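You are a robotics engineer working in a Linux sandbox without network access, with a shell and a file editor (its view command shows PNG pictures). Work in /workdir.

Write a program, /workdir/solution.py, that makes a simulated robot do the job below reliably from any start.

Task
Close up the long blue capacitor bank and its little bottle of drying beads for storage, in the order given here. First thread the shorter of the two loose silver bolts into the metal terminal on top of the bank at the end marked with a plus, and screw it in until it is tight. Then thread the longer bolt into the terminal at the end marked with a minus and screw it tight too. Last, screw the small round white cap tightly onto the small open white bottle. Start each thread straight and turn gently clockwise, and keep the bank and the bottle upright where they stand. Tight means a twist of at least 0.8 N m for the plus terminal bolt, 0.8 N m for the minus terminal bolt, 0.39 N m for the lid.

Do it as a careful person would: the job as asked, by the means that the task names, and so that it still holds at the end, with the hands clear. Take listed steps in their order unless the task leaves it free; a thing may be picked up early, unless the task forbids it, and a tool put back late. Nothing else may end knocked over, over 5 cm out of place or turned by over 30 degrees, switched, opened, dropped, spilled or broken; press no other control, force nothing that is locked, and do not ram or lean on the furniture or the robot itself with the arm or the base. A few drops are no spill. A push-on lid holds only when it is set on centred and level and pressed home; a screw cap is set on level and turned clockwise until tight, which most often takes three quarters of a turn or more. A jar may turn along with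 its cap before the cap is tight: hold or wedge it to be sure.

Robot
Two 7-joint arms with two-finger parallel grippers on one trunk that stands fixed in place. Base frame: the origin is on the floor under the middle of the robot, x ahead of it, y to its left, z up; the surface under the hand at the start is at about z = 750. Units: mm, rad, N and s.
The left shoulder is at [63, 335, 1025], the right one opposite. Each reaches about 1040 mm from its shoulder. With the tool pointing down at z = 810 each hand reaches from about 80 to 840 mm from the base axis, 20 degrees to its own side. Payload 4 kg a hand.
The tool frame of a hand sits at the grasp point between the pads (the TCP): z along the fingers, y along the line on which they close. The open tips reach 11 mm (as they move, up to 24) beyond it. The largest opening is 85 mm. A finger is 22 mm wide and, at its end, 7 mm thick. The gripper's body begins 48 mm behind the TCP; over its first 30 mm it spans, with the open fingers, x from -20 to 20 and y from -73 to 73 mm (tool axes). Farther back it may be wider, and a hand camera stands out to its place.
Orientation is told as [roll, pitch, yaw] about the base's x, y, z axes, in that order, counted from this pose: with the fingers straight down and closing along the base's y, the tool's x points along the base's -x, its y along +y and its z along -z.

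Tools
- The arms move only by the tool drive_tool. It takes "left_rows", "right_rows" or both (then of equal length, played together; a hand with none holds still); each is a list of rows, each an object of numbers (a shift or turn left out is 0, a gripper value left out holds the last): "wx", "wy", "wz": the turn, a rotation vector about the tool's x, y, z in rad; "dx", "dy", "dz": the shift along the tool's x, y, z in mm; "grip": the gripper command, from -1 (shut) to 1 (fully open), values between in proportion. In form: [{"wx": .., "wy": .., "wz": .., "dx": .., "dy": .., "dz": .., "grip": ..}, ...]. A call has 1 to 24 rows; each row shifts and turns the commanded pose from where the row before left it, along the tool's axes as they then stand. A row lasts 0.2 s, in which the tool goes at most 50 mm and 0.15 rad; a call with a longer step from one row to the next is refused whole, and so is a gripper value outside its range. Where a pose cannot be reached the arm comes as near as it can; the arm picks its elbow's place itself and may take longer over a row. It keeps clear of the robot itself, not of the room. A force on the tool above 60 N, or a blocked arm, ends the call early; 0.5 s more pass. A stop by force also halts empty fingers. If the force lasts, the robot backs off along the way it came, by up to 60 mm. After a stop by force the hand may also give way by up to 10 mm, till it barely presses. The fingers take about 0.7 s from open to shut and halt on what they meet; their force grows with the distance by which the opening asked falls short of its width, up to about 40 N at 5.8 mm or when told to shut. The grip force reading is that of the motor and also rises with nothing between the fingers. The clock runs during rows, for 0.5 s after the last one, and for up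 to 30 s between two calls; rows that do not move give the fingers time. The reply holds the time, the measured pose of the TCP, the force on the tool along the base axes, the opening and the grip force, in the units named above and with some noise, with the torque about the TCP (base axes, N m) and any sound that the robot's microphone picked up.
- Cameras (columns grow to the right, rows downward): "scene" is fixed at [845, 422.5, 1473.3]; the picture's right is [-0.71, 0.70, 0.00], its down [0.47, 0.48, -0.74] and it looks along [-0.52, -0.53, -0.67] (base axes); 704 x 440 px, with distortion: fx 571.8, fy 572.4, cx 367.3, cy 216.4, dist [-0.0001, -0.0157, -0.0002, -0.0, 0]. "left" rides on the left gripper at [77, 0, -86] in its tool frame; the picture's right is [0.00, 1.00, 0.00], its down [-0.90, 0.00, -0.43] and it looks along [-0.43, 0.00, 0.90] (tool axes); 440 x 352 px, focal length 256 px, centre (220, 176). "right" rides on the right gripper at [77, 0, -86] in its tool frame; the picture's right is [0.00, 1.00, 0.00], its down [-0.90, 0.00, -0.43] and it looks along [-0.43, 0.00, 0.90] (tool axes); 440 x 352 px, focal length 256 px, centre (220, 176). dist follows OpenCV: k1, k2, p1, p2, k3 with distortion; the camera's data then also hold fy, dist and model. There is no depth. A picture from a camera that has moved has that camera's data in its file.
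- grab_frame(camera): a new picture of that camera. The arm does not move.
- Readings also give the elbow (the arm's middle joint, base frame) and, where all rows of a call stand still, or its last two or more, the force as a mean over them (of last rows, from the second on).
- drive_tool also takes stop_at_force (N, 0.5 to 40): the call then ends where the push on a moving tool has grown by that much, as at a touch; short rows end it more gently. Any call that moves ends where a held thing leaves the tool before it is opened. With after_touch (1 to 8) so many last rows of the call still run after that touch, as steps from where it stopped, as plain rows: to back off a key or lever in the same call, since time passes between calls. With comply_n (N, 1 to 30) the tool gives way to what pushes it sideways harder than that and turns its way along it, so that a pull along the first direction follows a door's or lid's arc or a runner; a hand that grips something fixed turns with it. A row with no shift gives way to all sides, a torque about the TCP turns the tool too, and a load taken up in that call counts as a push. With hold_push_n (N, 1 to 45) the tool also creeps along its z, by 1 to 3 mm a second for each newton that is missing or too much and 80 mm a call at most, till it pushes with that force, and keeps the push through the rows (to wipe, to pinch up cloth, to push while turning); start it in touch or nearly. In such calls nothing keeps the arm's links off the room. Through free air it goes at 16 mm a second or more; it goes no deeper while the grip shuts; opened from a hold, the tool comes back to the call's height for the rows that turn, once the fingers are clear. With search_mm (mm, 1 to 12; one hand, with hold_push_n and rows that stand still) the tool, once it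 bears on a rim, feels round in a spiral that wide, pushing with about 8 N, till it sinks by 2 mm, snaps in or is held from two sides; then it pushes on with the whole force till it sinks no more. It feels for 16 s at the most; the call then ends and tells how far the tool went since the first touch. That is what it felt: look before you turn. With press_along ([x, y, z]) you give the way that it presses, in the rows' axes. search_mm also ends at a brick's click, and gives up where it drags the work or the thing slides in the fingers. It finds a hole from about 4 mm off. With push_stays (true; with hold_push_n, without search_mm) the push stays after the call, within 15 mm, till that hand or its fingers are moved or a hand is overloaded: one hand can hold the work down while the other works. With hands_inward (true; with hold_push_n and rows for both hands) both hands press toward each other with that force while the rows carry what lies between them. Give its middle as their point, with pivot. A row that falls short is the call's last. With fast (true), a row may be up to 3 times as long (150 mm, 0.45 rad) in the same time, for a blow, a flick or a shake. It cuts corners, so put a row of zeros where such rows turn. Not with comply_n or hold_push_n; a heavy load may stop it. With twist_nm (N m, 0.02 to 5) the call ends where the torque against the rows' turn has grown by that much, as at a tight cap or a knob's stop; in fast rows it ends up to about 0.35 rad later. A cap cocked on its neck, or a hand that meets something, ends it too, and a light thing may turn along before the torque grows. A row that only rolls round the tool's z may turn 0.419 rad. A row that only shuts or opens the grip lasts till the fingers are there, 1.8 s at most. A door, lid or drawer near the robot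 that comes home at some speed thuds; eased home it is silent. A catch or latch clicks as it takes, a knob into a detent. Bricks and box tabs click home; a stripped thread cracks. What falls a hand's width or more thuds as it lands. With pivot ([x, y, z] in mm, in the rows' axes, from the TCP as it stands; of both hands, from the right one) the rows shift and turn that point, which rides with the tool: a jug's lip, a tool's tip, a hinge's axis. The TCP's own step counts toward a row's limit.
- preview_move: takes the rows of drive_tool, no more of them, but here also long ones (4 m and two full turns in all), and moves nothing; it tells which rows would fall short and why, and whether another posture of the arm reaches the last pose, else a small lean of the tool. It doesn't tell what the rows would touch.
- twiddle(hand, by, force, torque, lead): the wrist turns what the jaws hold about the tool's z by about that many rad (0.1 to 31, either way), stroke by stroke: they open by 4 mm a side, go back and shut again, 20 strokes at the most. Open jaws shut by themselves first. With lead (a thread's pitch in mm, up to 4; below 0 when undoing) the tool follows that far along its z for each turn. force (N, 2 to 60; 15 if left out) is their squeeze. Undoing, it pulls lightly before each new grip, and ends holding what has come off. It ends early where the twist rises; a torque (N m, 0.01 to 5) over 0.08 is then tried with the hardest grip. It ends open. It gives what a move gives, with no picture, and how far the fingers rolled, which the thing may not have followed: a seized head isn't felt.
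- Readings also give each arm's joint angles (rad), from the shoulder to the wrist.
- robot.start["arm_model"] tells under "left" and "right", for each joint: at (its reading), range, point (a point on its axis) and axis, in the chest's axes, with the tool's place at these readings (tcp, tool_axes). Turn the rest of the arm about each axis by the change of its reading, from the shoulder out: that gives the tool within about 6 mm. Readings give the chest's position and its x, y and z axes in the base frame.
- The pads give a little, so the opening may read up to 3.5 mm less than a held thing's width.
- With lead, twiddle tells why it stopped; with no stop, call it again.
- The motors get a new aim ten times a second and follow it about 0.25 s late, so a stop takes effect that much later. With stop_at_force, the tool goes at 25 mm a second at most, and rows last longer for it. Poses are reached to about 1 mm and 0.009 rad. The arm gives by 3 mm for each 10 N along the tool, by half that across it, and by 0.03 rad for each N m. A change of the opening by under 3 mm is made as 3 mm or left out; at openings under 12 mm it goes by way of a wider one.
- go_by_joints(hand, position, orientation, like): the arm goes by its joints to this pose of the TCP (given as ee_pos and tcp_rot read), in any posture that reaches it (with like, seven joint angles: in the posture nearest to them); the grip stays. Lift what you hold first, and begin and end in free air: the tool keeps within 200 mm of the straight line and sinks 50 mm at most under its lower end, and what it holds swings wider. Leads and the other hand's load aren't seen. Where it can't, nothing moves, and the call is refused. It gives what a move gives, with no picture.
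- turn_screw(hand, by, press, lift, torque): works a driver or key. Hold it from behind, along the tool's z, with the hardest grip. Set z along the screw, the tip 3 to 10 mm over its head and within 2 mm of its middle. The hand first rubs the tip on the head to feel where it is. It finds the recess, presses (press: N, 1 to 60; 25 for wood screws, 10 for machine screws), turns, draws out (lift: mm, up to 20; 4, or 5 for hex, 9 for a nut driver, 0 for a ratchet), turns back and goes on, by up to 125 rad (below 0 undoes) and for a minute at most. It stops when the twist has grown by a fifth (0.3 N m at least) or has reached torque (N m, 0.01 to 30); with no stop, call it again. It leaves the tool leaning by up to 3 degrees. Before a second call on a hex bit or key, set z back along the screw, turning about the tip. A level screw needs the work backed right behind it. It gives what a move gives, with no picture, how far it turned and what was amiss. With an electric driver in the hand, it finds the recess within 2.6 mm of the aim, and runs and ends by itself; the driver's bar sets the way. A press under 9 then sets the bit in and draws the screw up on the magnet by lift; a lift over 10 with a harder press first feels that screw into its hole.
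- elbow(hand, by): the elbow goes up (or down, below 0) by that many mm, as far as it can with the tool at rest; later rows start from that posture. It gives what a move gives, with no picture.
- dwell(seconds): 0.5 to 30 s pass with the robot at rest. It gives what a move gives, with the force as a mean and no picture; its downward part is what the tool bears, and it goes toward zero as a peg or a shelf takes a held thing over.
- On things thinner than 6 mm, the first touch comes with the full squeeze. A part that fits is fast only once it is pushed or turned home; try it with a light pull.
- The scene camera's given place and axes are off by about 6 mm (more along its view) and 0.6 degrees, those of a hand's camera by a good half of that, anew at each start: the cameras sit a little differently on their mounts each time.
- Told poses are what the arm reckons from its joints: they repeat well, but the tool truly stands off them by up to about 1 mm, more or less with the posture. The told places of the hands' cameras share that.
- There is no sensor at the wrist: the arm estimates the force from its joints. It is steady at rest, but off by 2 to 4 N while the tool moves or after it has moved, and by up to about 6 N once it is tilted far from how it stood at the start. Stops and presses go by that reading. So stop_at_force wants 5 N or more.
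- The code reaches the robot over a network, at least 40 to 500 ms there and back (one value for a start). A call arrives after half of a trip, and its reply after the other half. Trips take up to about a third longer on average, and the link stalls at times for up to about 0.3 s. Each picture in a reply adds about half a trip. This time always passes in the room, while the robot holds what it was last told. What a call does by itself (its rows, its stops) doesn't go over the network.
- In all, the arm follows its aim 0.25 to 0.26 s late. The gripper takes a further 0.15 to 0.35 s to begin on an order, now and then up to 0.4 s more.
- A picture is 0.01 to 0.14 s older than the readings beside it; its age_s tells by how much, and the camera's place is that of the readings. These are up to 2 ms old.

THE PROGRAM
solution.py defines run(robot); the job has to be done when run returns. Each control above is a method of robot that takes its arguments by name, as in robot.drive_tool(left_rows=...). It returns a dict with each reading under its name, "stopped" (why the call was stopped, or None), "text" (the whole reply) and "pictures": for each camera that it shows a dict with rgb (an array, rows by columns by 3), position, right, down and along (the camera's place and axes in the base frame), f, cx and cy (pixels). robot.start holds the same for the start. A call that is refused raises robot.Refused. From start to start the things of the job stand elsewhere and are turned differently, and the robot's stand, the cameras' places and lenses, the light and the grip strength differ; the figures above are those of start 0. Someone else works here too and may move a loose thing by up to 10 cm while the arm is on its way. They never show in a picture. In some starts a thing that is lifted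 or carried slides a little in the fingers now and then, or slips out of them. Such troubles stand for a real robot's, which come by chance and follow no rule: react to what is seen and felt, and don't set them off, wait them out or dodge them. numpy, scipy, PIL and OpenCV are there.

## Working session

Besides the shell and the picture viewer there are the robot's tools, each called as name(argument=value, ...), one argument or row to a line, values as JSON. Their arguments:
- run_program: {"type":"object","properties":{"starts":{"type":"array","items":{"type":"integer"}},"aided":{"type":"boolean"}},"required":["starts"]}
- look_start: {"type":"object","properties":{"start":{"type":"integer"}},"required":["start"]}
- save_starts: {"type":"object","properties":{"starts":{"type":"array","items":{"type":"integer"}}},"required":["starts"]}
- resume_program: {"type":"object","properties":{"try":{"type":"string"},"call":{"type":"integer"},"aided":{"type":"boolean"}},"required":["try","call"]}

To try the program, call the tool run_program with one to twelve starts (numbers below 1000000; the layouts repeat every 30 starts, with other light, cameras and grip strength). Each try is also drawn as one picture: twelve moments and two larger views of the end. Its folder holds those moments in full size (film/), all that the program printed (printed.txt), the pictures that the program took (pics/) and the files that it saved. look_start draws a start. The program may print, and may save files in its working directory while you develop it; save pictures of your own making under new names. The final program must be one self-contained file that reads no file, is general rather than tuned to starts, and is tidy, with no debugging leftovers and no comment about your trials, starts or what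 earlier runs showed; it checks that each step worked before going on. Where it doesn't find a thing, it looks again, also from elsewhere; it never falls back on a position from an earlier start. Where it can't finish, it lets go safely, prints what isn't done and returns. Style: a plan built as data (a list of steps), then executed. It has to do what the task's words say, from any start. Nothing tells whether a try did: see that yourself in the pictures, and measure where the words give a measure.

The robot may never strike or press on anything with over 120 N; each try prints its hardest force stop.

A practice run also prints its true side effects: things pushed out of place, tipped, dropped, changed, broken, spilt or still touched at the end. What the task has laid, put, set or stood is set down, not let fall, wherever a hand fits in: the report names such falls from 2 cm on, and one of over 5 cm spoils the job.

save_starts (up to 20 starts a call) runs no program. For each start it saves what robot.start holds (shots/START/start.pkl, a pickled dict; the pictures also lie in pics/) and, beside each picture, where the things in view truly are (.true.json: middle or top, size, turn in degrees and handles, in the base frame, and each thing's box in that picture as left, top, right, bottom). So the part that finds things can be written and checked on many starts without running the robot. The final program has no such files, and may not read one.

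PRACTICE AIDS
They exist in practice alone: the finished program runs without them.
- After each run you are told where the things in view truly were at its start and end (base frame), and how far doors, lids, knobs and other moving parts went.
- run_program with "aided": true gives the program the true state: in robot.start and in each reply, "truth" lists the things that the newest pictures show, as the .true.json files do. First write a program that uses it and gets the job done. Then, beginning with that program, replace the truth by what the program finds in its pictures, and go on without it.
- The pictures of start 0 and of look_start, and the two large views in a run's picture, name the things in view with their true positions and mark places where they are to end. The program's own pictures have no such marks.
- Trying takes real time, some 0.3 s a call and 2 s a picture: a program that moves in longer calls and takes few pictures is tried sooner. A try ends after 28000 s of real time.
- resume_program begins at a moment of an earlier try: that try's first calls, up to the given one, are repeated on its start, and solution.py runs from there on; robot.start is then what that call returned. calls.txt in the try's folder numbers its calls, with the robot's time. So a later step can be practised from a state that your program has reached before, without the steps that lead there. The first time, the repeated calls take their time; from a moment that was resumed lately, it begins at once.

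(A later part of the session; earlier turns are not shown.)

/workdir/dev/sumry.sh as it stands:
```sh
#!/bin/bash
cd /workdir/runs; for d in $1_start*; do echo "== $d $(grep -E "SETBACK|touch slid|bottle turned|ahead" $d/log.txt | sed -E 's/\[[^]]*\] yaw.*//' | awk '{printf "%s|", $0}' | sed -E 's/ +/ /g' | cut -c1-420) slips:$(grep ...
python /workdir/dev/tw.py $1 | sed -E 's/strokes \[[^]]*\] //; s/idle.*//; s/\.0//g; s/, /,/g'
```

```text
truly, parts that move: minus terminal nut turns from 0 (shut) to 12470 (open) degrees: 90 at the start, 90 to 90 on the way, 90 at the end; minus terminal washer slides from 0 (shut) to 43 (open) mm: -0.2 at the start, -0.2 to -0 on the way, -0 at the end; plus terminal nut turns from 0 (shut) to 7862 (open) degrees: 90 at the start, 90 to 90 on the way, 90 at the end; plus terminal washer slides from 0 (shut) to 27 (open) mm: -0.2 at the start, -0.2 to -0 on the way, -0 at the end; disc case lid turns from 0 (shut) to 175 (open) degrees: -0 at the start, -0 to -0 on the way, -0 at the end; red probe-end clip lever turns from 0 (shut) to 38 (open) degrees: 3.4 at the start, 3.4 to 3.4 on the way, 3.4 at the end; black probe-end clip lever turns from 0 (shut) to 38 (open) degrees: 3.1 at the start, 3.1 to 3.1 on the way, 3.1 at the end; multimeter range dial turns from 0 (shut) to 180 (open) degrees: 54 at the start, 54 to 54 on the way, 54 at the end
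Could not screw the short bolt in: the hand was stopped while it turned.
Could not screw the short bolt in: the hand was stopped while it turned.
Could not screw the short bolt in: the hand was stopped while it turned.
Both bolts and the cap are screwed on.

start 195: the program ran to its end; ended at 1322 s after 589 calls; force stops 0; side effects: none; picture: runs/042_start195/film.png
truly, at the start (base frame, mm): supercapacitor bank middle [558.0, -123.0, 821.0], turned -72.0 degrees; silica gel bottle middle [338.0, 441.0, 782.0], turned -24.0 degrees; minus terminal bolt middle [330.0, -20.0, 784.0], turned 90.0 degrees; plus terminal bolt middle [330.0, -180.0, 776.0], turned 90.0 degrees; plus terminal nut middle [330.0, -180.0, 765.0], turned to 90.0 degrees (shut 0.0, open 7862.0); minus terminal nut middle [330.0, -20.0, 765.0], turned to 90.0 degrees (shut 0.0, open 12470.0); plus terminal washer middle [330.0, -180.0, 758.0], slid to -0.2 (shut 0.0, open 27.0); minus terminal washer middle [330.0, -20.0, 758.0], slid to -0.2 (shut 0.0, open 43.0); lid middle [320.0, 120.0, 756.0], turned 90.0 degrees; steel parts dish middle [600.0, 345.0, 771.0], turned 90.0 degrees; insulating tape middle [570.0, 150.0, 759.0], turned 90.0 degrees
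truly, at the end (base frame, mm): supercapacitor bank middle [557.0, -123.0, 821.0], turned -73.0 degrees; silica gel bottle middle [339.0, 441.0, 782.0], turned -31.0 degrees; black box lid middle [576.0, -584.0, 813.0], turned 105.0 degrees; pen pot middle [545.0, 570.0, 799.0], turned 90.0 degrees; black storage box middle [576.0, -584.0, 789.0], turned 105.0 degrees; lid middle [339.0, 441.0, 812.0], turned -112.0 degrees; disc case lid middle [578.0, -590.0, 760.0], turned to -0.0 degrees (shut 0.0, open 175.0); clear disc case middle [578.0, -590.0, 754.0], turned 105.0 degrees; minus terminal bolt middle [605.0, -283.0, 919.0], turned 145.0 degrees; minus terminal nut middle [605.0, -283.0, 900.0], turned to 90.0 degrees (shut 0.0, open 12470.0); minus terminal washer middle [605.0, -283.0, 894.0], slid to -0.0 (shut 0.0, open 43.0); disc spindle middle [664.0, -721.0, 804.0], turned 90.0 degrees; yellow duster middle [702.0, 537.0, 751.0], its own corners [[805.0, 437.0, 751.0], [804.0, 634.0, 751.0], [606.0, 634.0, 751.0], [607.0, 437.0, 752.0]], 100% lying open; steel parts dish middle [600.0, 345.0, 771.0], turned 90.0 degrees; red test probe middle [722.0, -453.0, 758.0], turned 89.0 degrees; black test probe middle [678.0, -393.0, 756.0], turned 57.0 degrees
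truly, parts that move: plus terminal nut turns from 0 (shut) to 7862 (open) degrees: 90 at the start, 90 to 90 on the way, 90 at the end; minus terminal nut turns from 0 (shut) to 12470 (open) degrees: 90 at the start, 90 to 90 on the way, 90 at the end; plus terminal washer slides from 0 (shut) to 27 (open) mm: -0.2 at the start, -0.2 to -0 on the way, -0 at the end; minus terminal washer slides from 0 (shut) to 43 (open) mm: -0.2 at the start, -0.2 to -0 on the way, -0 at the end; disc case lid turns from 0 (shut) to 175 (open) degrees: -0 at the start, -0 to -0 on the way, -0 at the end; red probe-end clip lever turns from 0 (shut) to 38 (open) degrees: 3.4 at the start, 3.4 to 3.4 on the way, 3.4 at the end; black probe-end clip lever turns from 0 (shut) to 38 (open) degrees: 3.1 at the start, 3.1 to 3.1 on the way, 3.1 at the end; multimeter range dial turns from 0 (shut) to 180 (open) degrees: 54 at the start, 54 to 54 on the way, 54 at the end
Both bolts and the cap are screwed on.

start 196: the program ran to its end; ended at 1412 s after 583 calls; force stops 0; side effects: minus bolt tipped; picture: runs/042_start196/film.png
truly, at the start (base frame, mm): supercapacitor bank middle [589.0, -72.0, 821.0], turned -87.0 degrees; silica gel bottle middle [461.0, 497.0, 782.0], turned -72.0 degrees; black box lid middle [626.0, -534.0, 813.0], turned 105.0 degrees; black storage box middle [626.0, -534.0, 789.0], turned 105.0 degrees; disc case lid middle [628.0, -540.0, 760.0], turned to -0.0 degrees (shut 0.0, open 175.0); clear disc case middle [628.0, -540.0, 754.0], turned 105.0 degrees; blank disc middle [713.0, -671.0, 811.0], turned -150.0 degrees; blank disc middle [713.0, -670.0, 809.0], turned 170.0 degrees; blank disc middle [713.0, -670.0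, 807.0], turned 90.0 degrees; shrink-wrapped pack of blank discs middle [714.0, -671.0, 782.0], turned 90.0 degrees; offcut of white wire middle [694.0, -719.0, 778.0]; disc spindle middle [714.0, -671.0, 804.0], turned 90.0 degrees; black test probe middle [728.0, -343.0, 756.0], turned 57.0 degrees; red test probe middle [772.0, -403.0, 758.0], turned 89.0 degrees; black probe lead middle [772.0, -393.0, 754.0]; power strip switch middle [823.0, -578.0, 767.0], turned to -11.0 degrees (shut -11.0, open 11.0)
truly, at the end (base frame, mm): supercapacitor bank middle [588.0, -71.0, 821.0], turned -88.0 degrees; silica gel bottle middle [461.0, 497.0, 782.0], turned -72.0 degrees; black box lid middle [626.0, -534.0, 813.0], turned 105.0 degrees; pen pot middle [595.0, 620.0, 799.0], turned 90.0 degrees; black storage box middle [626.0, -534.0, 789.0], turned 105.0 degrees; disc case lid middle [628.0, -540.0, 760.0], turned to -0.0 degrees (shut 0.0, open 175.0); clear disc case middle [628.0, -540.0, 754.0], turned 105.0 degrees; blank disc middle [713.0, -671.0, 811.0], turned -150.0 degrees; blank disc middle [713.0, -670.0, 807.0], turned 90.0 degrees; shrink-wrapped pack of blank discs middle [714.0, -671.0, 782.0], turned 90.0 degrees; offcut of white wire middle [694.0, -719.0, 778.0]; steel parts dish middle [650.0, 395.0, 771.0], turned 90.0 degrees; disc spindle middle [714.0, -671.0, 804.0], turned 90.0 degrees; yellow duster middle [752.0, 587.0, 751.0], its own corners [[855.0, 487.0, 751.0], [854.0, 684.0, 751.0], [656.0, 684.0, 751.0], [657.0, 487.0, 752.0]], 100% lying open
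truly, parts that move: disc case lid turns from 0 (shut) to 175 (open) degrees: -0 at the start, -0 to -0 on the way, -0 at the end; power strip switch turns from -11 (shut) to 11 (open) degrees: -11 at the start, -11 to -11 on the way, -11 at the end; minus terminal washer slides from 0 (shut) to 43 (open) mm: -0.2 at the start, -0.2 to 0 on the way, 0 at the end; minus terminal nut turns from 0 (shut) to 12470 (open) degrees: 90 at the start, 90 to 90 on the way, 90 at the end; plus terminal nut turns from 0 (shut) to 7862 (open) degrees: 90 at the start, 90 to 90 on the way, 90 at the end; plus terminal washer slides from 0 (shut) to 27 (open) mm: -0.2 at the start, -0.2 to -0 on the way, -0.1 at the end; black probe-end clip lever turns from 0 (shut) to 38 (open) degrees: 3.1 at the start, 3.1 to 3.1 on the way, 3.1 at the end; red probe-end clip lever turns from 0 (shut) to 38 (open) degrees: 3.4 at the start, 3.4 to 3.4 on the way, 3.4 at the end
Could not thread the long bolt into the minus terminal: the long bolt is askew in the fingers.
Could not find the long bolt: the long bolt is not to be seen.
Could not find the long bolt: the long bolt is not to be seen.
Could not find the long bolt: the long bolt is not to be seen.
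Could not find the long bolt: the long bolt is not to be seen.
Could not find the long bolt: the long bolt is not to be seen.
Not done: find the long bolt; find the short bolt; note what else is on the table; pick up the long bolt; thread the long bolt into the minus terminal; screw the long bolt in; tighten the long bolt; pick up the cap; set the cap on the bottle; take hold of the bottle; screw the cap tight.

start 197: the program ran to its end; ended at 1524 s after 693 calls; force stops 0; side effects: none; picture: runs/042_start197/film.png
truly, at the start (base frame, mm): supercapacitor bank middle [613.0, -190.0, 821.0], turned -75.0 degrees; silica gel bottle middle [381.0, 154.0, 782.0], turned 47.0 degrees; lid middle [420.0, 70.0, 756.0], turned 90.0 degrees; plus terminal bolt middle [430.0, -230.0, 776.0], turned 90.0 degrees; plus terminal nut middle [430.0, -230.0, 765.0], turned to 90.0 degrees (shut 0.0, open 7862.0); plus terminal washer middle [430.0, -230.0, 758.0], slid to -0.2 (shut 0.0, open 27.0); minus terminal bolt middle [430.0, -70.0, 784.0], turned 90.0 degrees; minus terminal nut middle [430.0, -70.0, 765.0], turned to 90.0 degrees (shut 0.0, open 12470.0); minus terminal washer middle [430.0, -70.0, 758.0], slid to -0.2 (shut 0.0, open 43.0); insulating tape middle [670.0, 100.0, 759.0], turned 90.0 degrees; steel parts dish middle [700.0, 295.0, 771.0], turned 90.0 degrees
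truly, at the end (base frame, mm): supercapacitor bank middle [613.0, -190.0, 821.0], turned -76.0 degrees; silica gel bottle middle [381.0, 153.0, 782.0], turned 40.0 degrees; black box lid middle [676.0, -634.0, 813.0], turned 105.0 degrees; minus terminal bolt middle [653.0, -352.0, 919.0], turned 135.0 degrees; pen pot middle [645.0, 520.0, 799.0], turned 90.0 degrees; minus terminal nut middle [653.0, -352.0, 900.0], turned to 90.0 degrees (shut 0.0, open 12470.0); minus terminal washer middle [653.0, -352.0, 894.0], slid to -0.1 (shut 0.0, open 43.0); black storage box middle [676.0, -634.0, 789.0], turned 105.0 degrees; disc case lid middle [678.0, -640.0, 760.0], turned to -0.0 degrees (shut 0.0, open 175.0); clear disc case middle [678.0, -640.0, 754.0], turned 105.0 degrees
truly, parts that move: plus terminal nut turns from 0 (shut) to 7862 (open) degrees: 90 at the start, 90 to 90 on the way, 90 at the end; plus terminal washer slides from 0 (shut) to 27 (open) mm: -0.2 at the start, -0.2 to -0 on the way, -0.1 at the end; minus terminal nut turns from 0 (shut) to 12470 (open) degrees: 90 at the start, 90 to 90 on the way, 90 at the end; minus terminal washer slides from 0 (shut) to 43 (open) mm: -0.2 at the start, -0.2 to -0 on the way, -0.1 at the end; disc case lid turns from 0 (shut) to 175 (open) degrees: -0 at the start, -0 to -0 on the way, -0 at the end; multimeter range dial turns from 0 (shut) to 180 (open) degrees: 54 at the start, 54 to 54 on the way, 54 at the end; minus spring washer slides from 0 (shut) to 44 (open) mm: 0.3 at the start, 0.3 to 0.3 on the way, 0.3 at the end; multimeter hold button slides from 0 (shut) to 2 (open) mm: -0 at the start, -0 to -0 on the way, -0 at the end
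The long bolt is as tight as both hands can turn it, but they felt only 0.73 N m.
Both bolts and the cap are screwed on.

start 198: the program ran to its end; ended at 1449 s after 693 calls; force stops 0; side effects: none; picture: runs/042_start198/film.png
truly, at the start (base frame, mm): supercapacitor bank middle [614.0, -49.0, 821.0], turned -106.0 degrees; silica gel bottle middle [371.0, 342.0, 782.0], turned -150.0 degrees; lid middle [370.0, 170.0, 756.0], turned 90.0 degrees; insulating tape middle [620.0, 200.0, 759.0], turned 90.0 degrees; plus terminal bolt middle [380.0, -130.0, 776.0], turned 90.0 degrees; steel parts dish middle [650.0, 395.0, 771.0], turned 90.0 degrees; minus terminal bolt middle [380.0, 30.0, 784.0], turned 90.0 degrees; plus terminal nut middle [380.0, -130.0, 765.0], turned to 90.0 degrees (shut 0.0, open 7862.0); plus terminal washer middle [380.0, -130.0, 758.0], slid to -0.2 (shut 0.0, open 27.0); minus terminal nut middle [380.0, 30.0, 765.0], turned to 90.0 degrees (shut 0.0, open 12470.0); nine-volt battery middle [718.0, 215.0, 774.0], turned 75.0 degrees; round battery middle [715.0, 290.0, 757.0], turned 78.0 degrees; minus terminal washer middle [380.0, 30.0, 758.0], slid to -0.2 (shut 0.0, open 43.0); nine-volt battery middle [730.0, 165.0, 774.0], turned 100.0 degrees; round battery middle [750.0, 290.0, 757.0], turned 98.0 degrees
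truly, at the end (base frame, mm): supercapacitor bank middle [613.0, -49.0, 821.0], turned -106.0 degrees; silica gel bottle middle [372.0, 342.0, 782.0], turned -150.0 degrees; black box lid middle [626.0, -534.0, 813.0], turned 105.0 degrees; black storage box middle [626.0, -534.0, 789.0], turned 105.0 degrees; disc case lid middle [628.0, -540.0, 760.0], turned to -0.0 degrees (shut 0.0, open 175.0); clear disc case middle [628.0, -540.0, 754.0], turned 105.0 degrees; lid middle [372.0, 342.0, 812.0], turned -144.0 degrees; steel parts dish middle [650.0, 395.0, 771.0], turned 90.0 degrees; minus terminal bolt middle [567.0, -210.0, 919.0], turned 158.0 degrees; minus terminal nut middle [567.0, -210.0, 900.0], turned to 90.0 degrees (shut 0.0, open 12470.0); minus spring washer middle [567.0, -210.0, 896.0], slid to 0.3 (shut 0.0, open 44.0); minus terminal washer middle [567.0, -210.0, 894.0], slid to -0.1 (shut 0.0, open 43.0)
truly, parts that move: plus terminal nut turns from 0 (shut) to 7862 (open) degrees: 90 at the start, 90 to 90 on the way, 90 at the end; plus terminal washer slides from 0 (shut) to 27 (open) mm: -0.2 at the start, -0.2 to 0 on the way, -0.1 at the end; minus terminal nut turns from 0 (shut) to 12470 (open) degrees: 90 at the start, 90 to 90 on the way, 90 at the end; minus terminal washer slides from 0 (shut) to 43 (open) mm: -0.2 at the start, -0.2 to -0 on the way, -0.1 at the end; disc case lid turns from 0 (shut) to 175 (open) degrees: -0 at the start, -0 to -0 on the way, -0 at the end; black probe-end clip lever turns from 0 (shut) to 38 (open) degrees: 3.1 at the start, 3.1 to 3.1 on the way, 3.1 at the end; multimeter range dial turns from 0 (shut) to 180 (open) degrees: 54 at the start, 54 to 54 on the way, 54 at the end; minus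 spring washer slides from 0 (shut) to 44 (open) mm: 0.3 at the start, 0.3 to 0.3 on the way, 0.3 at the end
The long bolt is as tight as both hands can turn it, but they felt only 0.78 N m.
Both bolts and the cap are screwed on.

start 199: the program ran to its end; ended at 1473 s after 599 calls; force stops 0; side effects: none; picture: runs/042_start199/film.png
truly, at the start (base frame, mm): supercapacitor bank middle [638.0, -70.0, 821.0], turned -94.0 degrees; silica gel bottle middle [502.0, 380.0, 782.0], turned -71.0 degrees; plus terminal bolt middle [430.0, -130.0, 776.0], turned 90.0 degrees; plus terminal nut middle [430.0, -130.0, 765.0], turned to 90.0 degrees (shut 0.0, open 7862.0); minus terminal bolt middle [430.0, 30.0, 784.0], turned 90.0 degrees; plus terminal washer middle [430.0, -130.0, 758.0], slid to -0.2 (shut 0.0, open 27.0); minus terminal nut middle [430.0, 30.0, 765.0], turned to 90.0 degrees (shut 0.0, open 12470.0); minus terminal washer middle [430.0, 30.0, 758.0], slid to -0.2 (shut 0.0, open 43.0); lid middle [420.0, 170.0, 756.0], turned 90.0 degrees
truly, at the end (base frame, mm): supercapacitor bank middle [638.0, -70.0, 821.0], turned -94.0 degrees; silica gel bottle middle [503.0, 379.0, 782.0], turned -81.0 degrees; lid middle [503.0, 379.0, 812.0], turned -152.0 degrees; black box lid middle [676.0, -534.0, 813.0], turned 105.0 degrees; pen pot middle [645.0, 620.0, 799.0], turned 90.0 degrees; black storage box middle [676.0, -534.0, 789.0], turned 105.0 degrees; disc case lid middle [678.0, -540.0, 760.0], turned to -0.0 degrees (shut 0.0, open 175.0); clear disc case middle [678.0, -540.0, 754.0], turned 105.0 degrees; minus terminal bolt middle [625.0, -237.0, 919.0], turned 158.0 degrees; steel parts dish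 middle [700.0, 395.0, 771.0], turned 90.0 degrees; minus terminal nut middle [625.0, -237.0, 900.0], turned to 90.0 degrees (shut 0.0, open 12470.0); minus terminal washer middle [625.0, -237.0, 894.0], slid to -0.1 (shut 0.0, open 43.0); yellow duster middle [802.0, 587.0, 751.0], its own corners [[905.0, 487.0, 751.0], [904.0, 684.0, 751.0], [706.0, 684.0, 751.0], [707.0, 487.0, 752.0]], 100% lying open
truly, parts that move: plus terminal nut turns from 0 (shut) to 7862 (open) degrees: 90 at the start, 90 to 90 on the way, 90 at the end; plus terminal washer slides from 0 (shut) to 27 (open) mm: -0.2 at the start, -0.2 to -0 on the way, -0.1 at the end; minus terminal nut turns from 0 (shut) to 12470 (open) degrees: 90 at the start, 90 to 90 on the way, 90 at the end; minus terminal washer slides from 0 (shut) to 43 (open) mm: -0.2 at the start, -0.2 to 0 on the way, -0.1 at the end; disc case lid turns from 0 (shut) to 175 (open) degrees: -0 at the start, -0 to -0 on the way, -0 at the end; black probe-end clip lever turns from 0 (shut) to 38 (open) degrees: 3.1 at the start, 3.1 to 3.1 on the way, 3.1 at the end; multimeter range dial turns from 0 (shut) to 180 (open) degrees: 54 at the start, 54 to 54 on the way, 54 at the end; minus spring washer slides from 0 (shut) to 44 (open) mm: 0.3 at the start, 0.3 to 0.3 on the way, 0.3 at the end
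Both bolts and the cap are screwed on.
```

```bash
cd /workdir/runs; for s in 193 196; do echo == $s; sed -n '/pick up the long bolt/,/SETBACK/p' 042_start$s/log.txt | sed -E 's/ T \[[^]]*\]//; s/, /,/g' | cut -c1-170 | head -24; done
```

```text
== 193
STEP 693.3 pick up the long bolt
  pick long bolt right 0.47 angle -86.64 dip 55.62 24.0
  locate [379.17,-120.32,750.0] 0.31 [2.31,0.88,0.0] [[-0.6,0.2,0.7],[0.9,-1.1,0.74],[0.8,0.4,0.7]]
  locate [379.11,-120.29,750.0] 0.26 [1.62,0.73,0.0] [[-0.5,0.1,0.74],[1.0,-1.2,0.73],[0.9,-0.0,0.68]]
  gripped [379.1,-120.6,810.8] yaw [-0.4,34.32,92.76] F [-0.2,0.9,5.4] 16.8  []
STEP 725.2 thread the long bolt into the minus terminal
  sight terminal [665.94,-186.53,893.0] off [-1.52,-2.75] 0.0 0.98
  touch slid -5.9 [665.9,-187.0,947.9] yaw [0.0,34.26,-106.28] F [-0.3,0.9,2.1] 16.3 stopped in row 24 (r []
      truth minus terminal bolt [670.0,-177.0,923.0] -112.0 23
  ahead None
SETBACK the long bolt is askew in the fingers
== 196
STEP 720.5 pick up the long bolt
  pick long bolt right 1.03 angle 48.76 dip 90.0 24.0
  locate [380.06,31.79,750.0] 0.38 [-1.06,-0.12,0.0] [[0.2,0.6,0.95],[0.3,-0.4,0.88],[-1.7,-0.2,0.88]]
  locate [380.01,31.78,750.0] 0.45 [-2.02,-0.7,0.0] [[0.2,0.6,0.91],[0.3,-0.4,0.88],[-1.9,-0.2,0.86]]
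  gripped [379.8,31.8,810.8] yaw [0.11,0.23,-131.38] F [1.2,-0.1,0.0] 16.9  []
STEP 749.9 thread the long bolt into the minus terminal
  sight terminal [595.42,-237.89,893.0] off [-3.91,0.37] 0.0 1.0
  touch slid -0.4 [596.1,-238.1,953.4] yaw [0.23,-0.06,-79.87] F [2.7,0.3,1.3] 16.9 stopped in row 22 (r []
      truth minus terminal bolt [594.0,-232.0,927.0] 141.0 15
  turned [594.7,-237.9,947.8] yaw [0.17,-0.11,99.81] F [1.1,0.4,5.8] 16.6  []
  pulled [594.4,-238.2,952.9] yaw [0.17,-0.11,99.81] F [1.2,-0.2,-0.8] 16.6  []
  ahead None
SETBACK the long bolt is askew in the fingers
```

```bash
cd /workdir/runs; echo == 212; sed -n '/pick up the cap/,/SETBACK/p' 042_start212/log.txt | sed -E 's/ T \[[^]]*\]//; s/, /,/g; s/yaw \[[^]]*\]//' | cut -c1-130 | head -20; echo == 215;  sed -n '/set the cap on/,/SETBACK/p' 042_start215/log.txt | sed -E 's/ T \[[^]]*\]//; s/, /,/g; s/yaw \[[^]]*\]//' | cut -c1-130 | head -14; grep "^  bottle" 042_start215/log.txt | head -12 | tr '\n' ' '
```

```text
== 212
STEP 1176.6 pick up the cap
  sight bottle [546.44,227.22,814.0] off [-0.64,-0.59] 64.22 0.94
  sight bottle [546.18,227.28,814.0] off [-0.9,-0.53] 66.89 0.79
  pick cap left 1.07 angle -43.7 dip 90.0 10.0
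  sight cap [420.1,170.17,762.0] off [0.21,-0.23] 0.0 0.99
  sight cap [419.86,170.24,762.0] off [-0.23,0.07] 0.0 0.76
  gripped [420.0,170.1,775.7]  F [-0.3,-0.6,-0.2] 30.3  []
STEP 1204.8 set the cap on the bottle
  sight bottle [546.19,227.75,814.0] off [-0.12,0.51] 64.22 0.87
  sight cap [548.71,226.67,887.8] off [2.69,-0.57] 0.0 0.55
  cap top 828.7 off [0.2 0.1] [543.9,228.3,842.4]  F [-0.5,-0.9,-0.2] 30.3 stopped in row 4 (le []
  cap top 823.4 off [1. 0.] [544.7,228.2,837.1]  F [-1.8,-1.5,0.3] 30.3 stopped in row 10 (l []
  cap top 823.3 off [0.5 0.7] [544.2,228.9,837.0]  F [-0.9,-1.4,1.2] 30.3 stopped in row 8 (le []
  cap top 823.5 off [-1.2  1. ] [542.5,229.2,837.2]  F [-1.6,-0.7,1.6] 30.3 stopped in row 9 (le []
  cap top 823.5 off [-1.2  0.1] [542.5,228.3,837.2]  F [0.1,-0.1,1.1] 30.3 stopped in row 9 (le []
  cap top 823.5 off [-0.8 -0.8] [542.9,227.4,837.2]  F [-0.8,-0.3,-0.1] 30.3 stopped in row 10 (l []
  cap top 823.5 off [ 0.2 -0.8] [543.9,227.4,837.2]  F [-0.5,0.1,1.0] 30.3 stopped in row 9 (le []
  cap top 823.4 off [1.7 0.2] [545.4,228.4,837.1]  F [-0.9,-0.7,1.7] 30.3 stopped in row 8 (le []
  cap top 823.2 off [0.3 2.2] [544.0,230.4,836.9]  F [-0.4,0.4,0.9] 30.3 stopped in row 9 (le []
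  cap top 823.4 off [-1.4  1.8] [542.3,230.0,837.1]  F [-0.6,-1.3,1.4] 30.3 stopped in row 7 (le []
== 215
STEP 1357.7 set the cap on the bottle
  sight bottle [673.67,162.61,814.0] off [6.01,-2.19] 70.45 0.51
  sight cap [664.79,166.5,888.3] off [-3.25,2.08] 0.0 0.85
SETBACK the left hand met nothing on its way down
STEP 1497.6 set the cap on the bottle
  sight bottle [258.15,181.6,814.0] off [-0.47,-3.51] 91.46 0.63
  sight cap [257.04,183.93,887.9] off [-0.82,-0.75] 0.0 0.66
  cap top 820.2 off [-0.2 -0.2] [258.4,182.3,833.5]  F [0.4,0.4,2.7] 30.2 stopped in row 13 (r []
      truth silica gel bottle [259.0,184.0,782.0] -91.0 0
      truth lid [259.0,184.0,814.0] 59.0 0
STEP 1513.3 take hold of the bottle
  stance 0.13 left 264.0 [126.05,90.0,90.0] [-0.72,0.45,0.08,2.19,2.45,-1.81,-0.29] [128.86,195.19,980.0]
  sight cap [258.71,185.34,820.5] off [0.56,3.74] 0.0 0.97
  side grip,askew 7 [259.0,192.7,791.8]  F [-2.2,3.0,-0.7] 27.4  []
  bottle [258.52, 181.5, 814.0] 0.0936813   bottle [752.78, -551.13, 814.0] 0.0   bottle [866.53, -67.38, 814.0] 0.0   bottle [258.46, 183.41, 814.0] 0.11426915   bottle [629.34, -340.61, 814.0] 0.0   bottle [463.05, 17.83, 814.0] 0.0   bottle [258.98, 183.02, 814.0] 0.10466478   bottle [752.73, 539.27, 814.0] 0.0   bottle [636.48, 219.27, 814.0] 0.0007948602   bottle [710.3, -305.4, 814.0] 0.02903895   bottle [669.47, 167.96, 814.0] 0.18901975   bottle [259.12, 183.03, 814.0] 0.21999905 
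```

```bash
cd /workdir/dev; wc -l p_*.py d_truth.py; cat mk.sh; cat p_head.py p_see.py
```

```text
  248 p_arm.py
  145 p_find.py
   42 p_fit.py
   94 p_head.py
  406 p_job.py
  113 p_plan.py
  129 p_see.py
  203 p_table.py
   55 d_truth.py
 1435 total
#!/bin/bash
cd /workdir/dev; cat p_head.py p_see.py p_fit.py p_find.py p_arm.py p_plan.py p_table.py p_job.py d_truth.py "$@" > ../solution.py
"""Screw two bolts into a capacitor bank and a cap onto a bottle. Units: mm, rad, N, N m."""
import collections
import contextlib
import functools
import operator

import cv2
import numpy as np
from scipy.optimize import least_squares
from scipy.spatial.transform import Rotation

TABLE, NEAR_EDGE = 750.0, 130.0
BANK_TOP, BANK_RADIUS, SIGN_INWARD = TABLE + 140.0, 31.0, 49.0
TERMINAL_Z, TERMINAL_RADIUS, TERMINAL_SPAN = TABLE + 143.0, 11.0, 326.0
BOLT_LENGTH = {"short bolt": 52.0, "long bolt": 68.0}
WASHER_UP, WASHER_RADIUS, FLANGE_DOWN, FLANGE_RADIUS = 9.3, 14.0, 7.0, 8.6
PITCH, THREAD_DEPTH = 1.25, 8.0
SEAT_Z = TERMINAL_Z + WASHER_UP - THREAD_DEPTH
CAP_HEIGHT, CAP_RADIUS = 12.0, 15.3
MOUTH_Z, MOUTH_AXES, BOTTLE_AXES = TABLE + 64.0, (10.5, 7.0), (20.5, 14.0)
CAPPED_Z = MOUTH_Z + 6.5

FINGERTIP, PAD_HALF_WIDTH, WRIST_BACK, CAMERA = 23.5, 11.0, 310.0, np.array([77.0, 0.0, -86.0])
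STRETCH, FARTHEST_LOOK, SLANT, STEEP = (258.0, 728.0), 640.0, 0.65, 0.2
BACK_OFF, SWING_HEIGHT = 70.0, TABLE + 310.0
BOLT_TWIST, CAP_TWIST, TRIES = 0.8, 0.39, 5
OUTLOOKS = ([(490, 420, 0), (330, 280, -90), (440, 230, 0), (600, 170, 0), (400, -20, -90)],
            [(490, -330, 0), (330, -280, 90), (440, -200, 0), (600, -130, 0), (400, -60, 90)])
TRUNK = [(np.array([x, y, 0.0]),) * 2 + (50.0, top) for x, y, top in [(20, 0, 2000), (60, 330, 1025), (60, -330, 1025)]]
UP = np.array([0.0, 0.0, 1.0])
QUARTER = np.pi / 2
by_score = operator.itemgetter(0)


class Setback(Exception):
    """A step did not work out; it may be tried again."""


class OutOfReach(Setback):
    """An arm fell short of a pose."""


class Hopeless(Setback):
    """A step cannot be done from where the robot stands."""


def turn(vector):
    return Rotation.from_rotvec(vector).as_matrix()


def turn_of(matrix):
    return Rotation.from_matrix(matrix).as_rotvec()


def heading(angle):
    angle = np.asarray(angle, float)
    return np.stack([np.cos(angle), np.sin(angle), 0 * angle], -1)


def bearing(vector):
    return np.arctan2(vector[..., 1], vector[..., 0])


def at_height(point, z):
    return np.array([point[0], point[1], z], float)


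def apart(a, b):
    return np.hypot(a[0] - b[0], a[1] - b[1])


def wrap(angle):
    return (angle + np.pi) % (2 * np.pi) - np.pi


def ramp(value, zero, one):
    return np.clip((value - zero) / (one - zero), 0, 1)


def unit(vector):
    return vector / np.linalg.norm(vector)


def rigid(matrix):
    u, _, vt = np.linalg.svd(np.array(matrix, float))
    return u @ vt


def pointing(angle, dip=QUARTER):
    """Tool axes that point along a bearing, dip below level, with the camera above or ahead."""
    x = np.sin(dip) * heading(angle) + np.cos(dip) * UP
    z = np.cos(dip) * heading(angle) - np.sin(dip) * UP
    return np.stack([x, np.cross(z, x), z], -1)


class View:
    """A hand camera's picture; error is that camera's mounting error in its own axes."""

    def __init__(self, picture, error=np.zeros(6)):
        self.picture = picture
        self.rgb = np.asarray(picture["rgb"], np.float32)
        axes = rigid([picture["right"], picture["down"], picture["along"]])
        self.place = np.array(picture["position"], float) + error[:3] @ axes
        self.axes = turn(error[3:]) @ axes
        self.focal, self.middle = picture["f"], np.array([picture["cx"], picture["cy"]])

    def project(self, points):
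        local = (points - self.place) @ self.axes.T
        return local[..., :2] / np.maximum(local[..., 2:], 1.0) * self.focal + self.middle

    def on_plane(self, pixel, z):
        ray = np.append((pixel - self.middle) / self.focal, 1.0) @ self.axes
        return self.place + ray * (z - self.place[2]) / ray[2]

    def sees(self, points, margin=2):
        pixels = self.project(points)
        return ((pixels > margin) & (pixels < np.array(self.rgb.shape[1::-1]) - 1 - margin)).all(-1)

    def colours(self, points):
        pixels = self.project(points).astype(np.float32)
        found = cv2.remap(self.rgb, pixels, None, cv2.INTER_CUBIC, borderMode=cv2.BORDER_REPLICATE)
        return found.clip(0, 255)

    def pixel_size(self, point):
        return np.linalg.norm(point - self.place) / self.focal


class Patch:
    """A view redrawn as from straight above, true to scale at the height of centre."""

    def __init__(self, view, centre, half, step):
        self.step = step
        span = np.arange(-round(half / step), round(half / step) + 1) * step
        self.points = np.dstack([*np.meshgrid(span, span), np.zeros((len(span),) * 2)]) + centre
        self.rgb, self.seen = view.colours(self.points), view.sees(self.points)
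        self.grey = self.rgb.mean(-1) + 4
        self.pixel = max(view.pixel_size(at_height(view.place, centre[2])), 0.8)
        tone = cv2.GaussianBlur(np.sqrt(self.rgb + 4), (0, 0), max(0.6 * self.pixel / step, 0.7))
        down, right = np.gradient(tone, step / self.pixel, axis=(0, 1))
        slope = right + 1j * down
        power, direction = (abs(slope) ** 2).sum(-1), (slope ** 2).sum(-1) * self.seen
        strongest = cv2.dilate(power, np.ones((2 * round(self.pixel / step) + 1,) * 2))
        self.edges, self.grain, self.busy = direction / (strongest + 0.04), direction / (power + 0.01), power / (power + 0.15)

    def follows(self, a, b, angle):
        t = np.linspace(0, 2 * np.pi, 256, endpoint=False)
        rim = (a * np.cos(t) + 1j * b * np.sin(t)) * np.exp(1j * angle) / self.step
        normal = np.exp(2j * (angle + np.arctan2(a * np.sin(t), b * np.cos(t))))
        half = int(a / self.step) + 1
        kernel = np.zeros((2 * half + 1,) * 2, np.complex64)
        np.add.at(kernel, (np.rint(rim.imag).astype(int) + half, np.rint(rim.real).astype(int) + half), normal / len(t))
        return sum(cv2.filter2D(part(self.edges).astype(np.float32), -1, part(kernel).copy()) for part in (np.real, np.imag))

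    def outline(self, a, b=None, angle=0.0):
        """How well an edge follows an ellipse about each point, and none runs just outside it."""
        b, gap = b or a, 2.5 * self.pixel
        return self.follows(a, b, angle) - 0.7 * self.follows(a + gap, b + gap, angle).clip(0)

    def mean(self, values, outer, inner=-1.0):
        span = np.arange(-int(outer / self.step), int(outer / self.step) + 1) * self.step
        radius = np.hypot(*np.meshgrid(span, span))
        kernel = ((radius <= outer) & (radius > inner)).astype(np.float32)
        return cv2.filter2D(values.astype(np.float32), -1, kernel / kernel.sum())

    def roughness(self, outer, inner=-1.0):
        mean = self.mean(self.grey, outer, inner)
        return np.sqrt(np.maximum(self.mean(self.grey ** 2, outer, inner) / mean ** 2 - 1, 0))

    def blue(self):
        return self.rgb[..., 2] > 1.25 * self.rgb[..., :2].max(-1) + 4

    def plain(self):
        return self.rgb.min(-1) + 12 > 0.45 * self.rgb.max(-1)

    def peaks(self, score, least):
        size = 2 * int(12 / self.step) + 1
        top = (score > least) & (score >= cv2.dilate(score, np.ones((size, size), np.uint8)))
        return sorted(zip(score[top], self.points[top]), key=by_score, reverse=True)


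def on_table(patch):
    return ramp(patch.mean(patch.plain() & (patch.grey > 0.3 * np.median(patch.grey)), 27, 18), 0.5, 0.8)


def terminal_score(layer, z=TERMINAL_Z, radius=TERMINAL_RADIUS):
    patch = layer(z)
    blue = patch.blue()
    return (patch.outline(radius) * ramp(patch.mean(blue, radius + 15, radius + 3), 0.1, 0.35)
            * ramp(patch.mean(blue, 9), 0.7, 0.3))


def bolt_score(layer):
    foot, flanges = layer(TABLE + WASHER_UP), []
    for length in BOLT_LENGTH.values():
        head = layer(TABLE + length - 6)
        flanges.append(cv2.dilate(head.outline(FLANGE_RADIUS), np.ones((3, 3))).clip(0)
                       * ramp(head.roughness(8), 0.03, 0.08) * ramp(head.mean(head.plain(), 8), 0.5, 0.8))
    return np.sqrt(foot.outline(WASHER_RADIUS).clip(0) * np.max(flanges, 0)) * on_table(foot)


def cap_score(layer, z=TABLE + CAP_HEIGHT):
    patch = layer(z)
    lighter = patch.mean(patch.grey, 12) / patch.mean(patch.grey, 21, 17)
    return (patch.outline(CAP_RADIUS) * ramp(patch.roughness(11), 0.13, 0.07) * on_table(patch)
            * patch.mean(patch.plain(), 12) * ramp(lighter, 0.85, 1.0))


def mouth_score(layer):
    patch = layer(MOUTH_Z)
    oval = np.max([patch.outline(*MOUTH_AXES, angle) for angle in np.arange(8) * np.pi / 8], 0)
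    darker = patch.mean(patch.grey, 5) / patch.mean(patch.grey, 15, 11.5)
    return (oval * ramp(darker, 0.6, 0.35) * ramp(patch.roughness(16, 12), 0.45, 0.25)
            * ramp(patch.mean(patch.plain(), 16, 11), 0.6, 0.9))


KINDS = {
    "terminal": (terminal_score, TERMINAL_Z),
    "washer": (lambda layer: terminal_score(layer, SEAT_Z + 2, WASHER_RADIUS), SEAT_Z + 2),
    "bolt": (bolt_score, TABLE + WASHER_UP),
    "cap": (cap_score, TABLE + CAP_HEIGHT),
    "bottle": (mouth_score, MOUTH_Z),
    "capped bottle": (lambda layer: cap_score(layer, CAPPED_Z), CAPPED_Z),
}
```

```bash
cd /workdir/dev; cat p_fit.py p_find.py
```

```text
def fit_outline(view, guess, search, a, b=None):
    """Centre, turn and quality of the level circle or ellipse near guess; the arc toward the camera does not count."""
    patch = Patch(view, guess, search + a + 6, 0.4)
    near = np.linalg.norm(patch.points - guess, axis=-1) <= search
    angles = np.arange(12) * np.pi / 12 if b else [0.0]
    scores = np.array([patch.outline(a, b, angle) * near for angle in angles])
    best = np.unravel_index(scores.argmax(), scores.shape)
    centre, angle, grown = patch.points[best[1:]].copy(), angles[best[0]], 0.0
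    t = np.linspace(0, 2 * np.pi, 120, endpoint=False)
    for reach in (1.8, 1.2):
        rim = np.c_[a * np.cos(t), (b or a) * np.sin(t), 0 * t] @ turn(angle * UP).T
        normal = heading(angle + np.arctan2(a * np.sin(t), (b or a) * np.cos(t)))
        offsets = grown + np.linspace(-reach, reach, 41) * patch.pixel
        profile = view.colours(centre + rim[:, None] + normal[:, None] * offsets[:, None])
        slope = np.linalg.norm(np.gradient(cv2.GaussianBlur(profile, (0, 0), 3, sigmaY=1), axis=1), axis=-1)
        edge = slope.argmax(1)
        hidden = normal @ (view.place - centre) > 0.12 * (view.place[2] - centre[2]) + 0.25 * apart(view.place, centre)
        used = (edge > 3) & (edge < 37) & ~hidden
        if used.sum() < 20:
            return centre, angle, 0.0
        model = np.c_[normal[:, :2], np.ones(len(t)), np.cross(rim, normal)[:, 2]][used]
        prior = np.array([0.0, 0.0, 1.0, 1.0])
        fit = least_squares(lambda x: np.r_[model @ x - offsets[edge[used]], prior * x],
                            np.zeros(4), loss="cauchy", f_scale=0.2 * patch.pixel)
        centre[:2] += fit.x[:2]
        grown, angle = fit.x[2], angle + fit.x[3]
    agreeing = (abs(fit.fun[:-4]) < 0.35 * patch.pixel).sum() / (~hidden).sum()
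    return centre, angle, agreeing * ramp(scores.max(), 0.1, 0.25)


def mount_error(views, centres):
    """The camera's mounting error from several sightings of one point, and the misfit left."""
    pixels = [view.project(centre) for view, centre in zip(views, centres)]

    def misfit(x):
        seen = [View(view.picture, x[:6]).on_plane(pixel, centres[0][2])[:2] for view, pixel in zip(views, pixels)]
        return np.r_[np.ravel(seen - x[6:]), x[:3] / 25, x[3:6] / 0.05]

    fit = least_squares(misfit, np.r_[np.zeros(6), centres[0][:2]], loss="soft_l1", f_scale=0.3, x_scale="jac")
    return fit.x[:6], at_height(fit.x[6:], centres[0][2]), abs(fit.fun[:-6]).max()


def score_map(view, kind, centre, half, step):
    score, height = KINDS[kind]
    layer = functools.lru_cache(None)(lambda z: Patch(view, at_height(centre, z), half, step))
    return layer(height), score(layer)


def support(views, kind, point):
    """How much the better two of the three steepest views of point show such a thing there."""
    views = sorted((view for view in views if view.sees(point, 10)), key=lambda view: apart(view.place, point) / (view.place - point)[2])
    scores = [0.0, 0.0]
    for view in views[:3]:
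        patch, score = score_map(view, kind, point, 45, 1.0)
        scores.append(score[np.linalg.norm(patch.points - point, axis=-1) < 7].max())
    return np.mean(sorted(scores)[-2:])


def spots(views, kind):
    """Places where some view shows what may be such a thing."""
    peaks, places = [], []
    for view in views:
        patch, score = score_map(view, kind, view.on_plane(view.middle, TABLE), 380, 1.25)
        peaks += patch.peaks(score, 0.12)[:4]
    for _, place in sorted(peaks, key=by_score, reverse=True):
        if place[0] > NEAR_EDGE and all(apart(place, other) > 12 for other in places):
            places.append(place)
    return places


def candidates(views, kind):
    """Support and place of each spot, best first."""
    return sorted(((support(views, kind, place), place) for place in spots(views, kind)), key=by_score, reverse=True)


def bolt_shape(axis, length):
    """Rim points of a bolt's shank, washer, nut, flange and head, from its middle; axis runs from tip to head."""
    across, t = unit(np.cross(axis, [0.3, 0.1, 1.0])), np.arange(24)[:, None] * np.pi / 12
    rim = np.cos(t) * across + np.sin(t) * np.cross(axis, across)
    sizes = [(0, length - 7, 4), (WASHER_UP - 1.6, WASHER_UP, WASHER_RADIUS), (10, 18, 7),
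             (length - 8, length - 6, FLANGE_RADIUS), (length - 6, length - 0.5, 7)]
    return np.array([np.r_[low * axis + radius * rim, high * axis + radius * rim] for low, high, radius in sizes]) - length / 2 * axis


def bolt_postures(length, upright):
    """Height of a bolt's middle over what it rests on, and its possible axes: on its tip, or lying on washer and flange."""
    if upright:
        return length / 2, [UP]
    slope = np.arctan2(WASHER_RADIUS - FLANGE_RADIUS, length - FLANGE_DOWN - WASHER_UP)
    axes = np.cos(slope) * heading(np.arange(36) * np.pi / 18) - np.sin(slope) * UP
    return FLANGE_RADIUS + (length / 2 - FLANGE_DOWN) * np.sin(slope), axes


def correlate(image, kernel):
    return cv2.matchTemplate(np.asarray(image, np.float32), np.asarray(kernel, np.float32), cv2.TM_CCORR)


def silhouette_match(view, middle, shapes, search):
    """For each shape and each level shift of it: how well edges follow its outline, and how much of it is in sight."""
    rays = middle + shapes - view.place
    flats = (view.place - middle + rays * (middle[2] - view.place[2]) / rays[..., 2:])[..., :2]
    half, found = int(abs(flats).max()) + 9, []
    patch = Patch(view, middle, half + search, 1.0)
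    bank = cv2.morphologyEx(patch.blue().astype(np.uint8), cv2.MORPH_OPEN, np.ones((5, 5)))
    free = (1 - cv2.dilate(bank, np.ones((7, 7))) * (middle[2] < BANK_TOP)) * patch.seen
    for flat in flats:
        mask = np.zeros((4 * half + 2,) * 2, np.uint8)
        for corners in np.rint((flat + half + 0.25) * 32).astype(np.int32):
            cv2.fillConvexPoly(mask, cv2.convexHull(corners), 1, shift=4)
        mask = cv2.resize(mask.astype(np.float32), None, fx=0.5, fy=0.5, interpolation=cv2.INTER_AREA)
        down, right = np.gradient(cv2.GaussianBlur(mask, (0, 0), 0.7))
        rim = np.hypot(down, right)
        outline = (right + 1j * down) ** 2 / (rim + 1e-6) / rim.sum()
        band = abs(cv2.distanceTransform((mask < 0.5).astype(np.uint8), cv2.DIST_L2, 3) - 2.5 * patch.pixel - 3) < 2
        edges = cv2.dilate(sum(correlate(part(patch.grain) * free, part(outline)) for part in (np.real, np.imag)), np.ones((3, 3)))
        found.append((edges - 0.5 * correlate(patch.busy * free, band / band.sum()), correlate(free, rim / rim.sum())))
    return np.swapaxes(found, 0, 1)


def bolt_match(views, foot, length, upright=True, search=8):
    """How much the views show a bolt of that length near foot; then the point under its middle, and its axis."""
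    height, axes = bolt_postures(length, upright)
    middle, shapes = foot + height * UP, np.array([bolt_shape(axis, length) for axis in axes])
    total, weights = np.zeros((len(axes),) + (2 * search + 1,) * 2), 0.3
    for view in views:
        if view.sees(middle, 20) and apart(view.place, middle) < 1.5 * (view.place[2] - foot[2]):
            match, in_sight = silhouette_match(view, middle, shapes, search)
            weight = in_sight * min(1.0, 1.2 / view.pixel_size(middle)) ** 2
            total, weights = total + weight * match, weights + weight * in_sight
    score = total / weights
    best, y, x = np.unravel_index(score.argmax(), score.shape)
    rows, columns = np.indices(score.shape[1:]) - search
    crest = ramp(score[best], score.max() - 0.1, score.max()) * (np.hypot(rows + search - y, columns + search - x) < 4)
    return score.max(), foot + [np.average(columns, weights=crest), np.average(rows, weights=crest), 0], axes[best]


def rim_ahead(view, washer, forward):
    """How far a held washer, seen against the blue bank, lies ahead of where it is thought to be."""
    shifts = np.arange(-32, 33) / 4
    arc = washer + (WASHER_RADIUS + 0.7) * heading(bearing(forward) + np.linspace(-0.4, 0.4, 15))
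    rgb = view.colours(arc + shifts[:, None, None] * forward).mean(1)
    step = np.gradient(rgb[:, 2] / (rgb.sum(1) + 10))
    return shifts[step.argmax()] if step.max() > 0.03 else None


def cross_bar(views, terminal, other):
    """How dark the cross bar of the sign beside a terminal is, as a share of its long bar."""
    along = unit(at_height(other - terminal, 0))
    span = np.arange(-24, 25) * 0.5
    grid = at_height(terminal, BANK_TOP) + (SIGN_INWARD + span[None, :, None]) * along + span[:, None, None] * np.cross(UP, along)
    bar = np.zeros((23, 23))
    for columns in (slice(1, 8), slice(15, 22)):
        bar[10:13, columns], bar[5:8, columns], bar[15:18, columns] = -2, 1, 1
    sums = np.zeros(2)
    for view in views:
        tone = np.log(view.colours(grid)[..., 2] + 10)
        tone = np.minimum(tone, np.median(tone) + 0.1)
        long_bar, cross = correlate(tone, bar), correlate(tone, bar.T)
        best = (long_bar + 0.5 * cross.clip(0)).argmax()
        sums += cross.flat[best], long_bar.flat[best]
    return sums[0] / max(sums[1], 4.0)


def other_things(views, bare):
    """Points of the table, 20 mm apart, that no view shows bare; the table is bare round the point bare."""
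    free = seen = np.uint8(0)
    for view in views:
        patch = Patch(view, np.array([560.0, 0.0, TABLE]), 760, 2.5)
        points = patch.points
        near = patch.seen & (np.linalg.norm(points - view.place, axis=-1) < 620)
        calm = near & (patch.mean(patch.busy, 5) < 0.25) & patch.plain()
        if calm.sum() > 100:
            shade = np.log((cv2.blur(patch.rgb, (3, 3)) + 8) / (np.median(patch.rgb[calm], 0) + 8))
            alike = calm & (abs(shade - shade[..., 1:2]).max(-1) < 0.22) & (shade[..., 1] > -0.9)
            free = free | cv2.morphologyEx(alike.astype(np.uint8), cv2.MORPH_OPEN, np.ones((7, 7)))
            seen = seen | near
    if not free.any():
        return np.zeros((0, 3))
    labels = cv2.connectedComponents(free)[1]
    around = labels[(free > 0) & (np.linalg.norm(points - bare, axis=-1) < 100)]
    if not len(around):
        return np.zeros((0, 3))
    table, hull = (labels == np.bincount(around).argmax()).astype(np.uint8), np.zeros_like(free)
    cv2.fillConvexPoly(hull, cv2.convexHull(cv2.findNonZero(table)), 1)
    things = cv2.morphologyEx(cv2.erode(hull, np.ones((13, 13))) & seen & (1 - table), cv2.MORPH_OPEN, np.ones((9, 9)))
    return points[::8, ::8][(things - cv2.erode(things, np.ones((17, 17))))[::8, ::8] > 0]
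```

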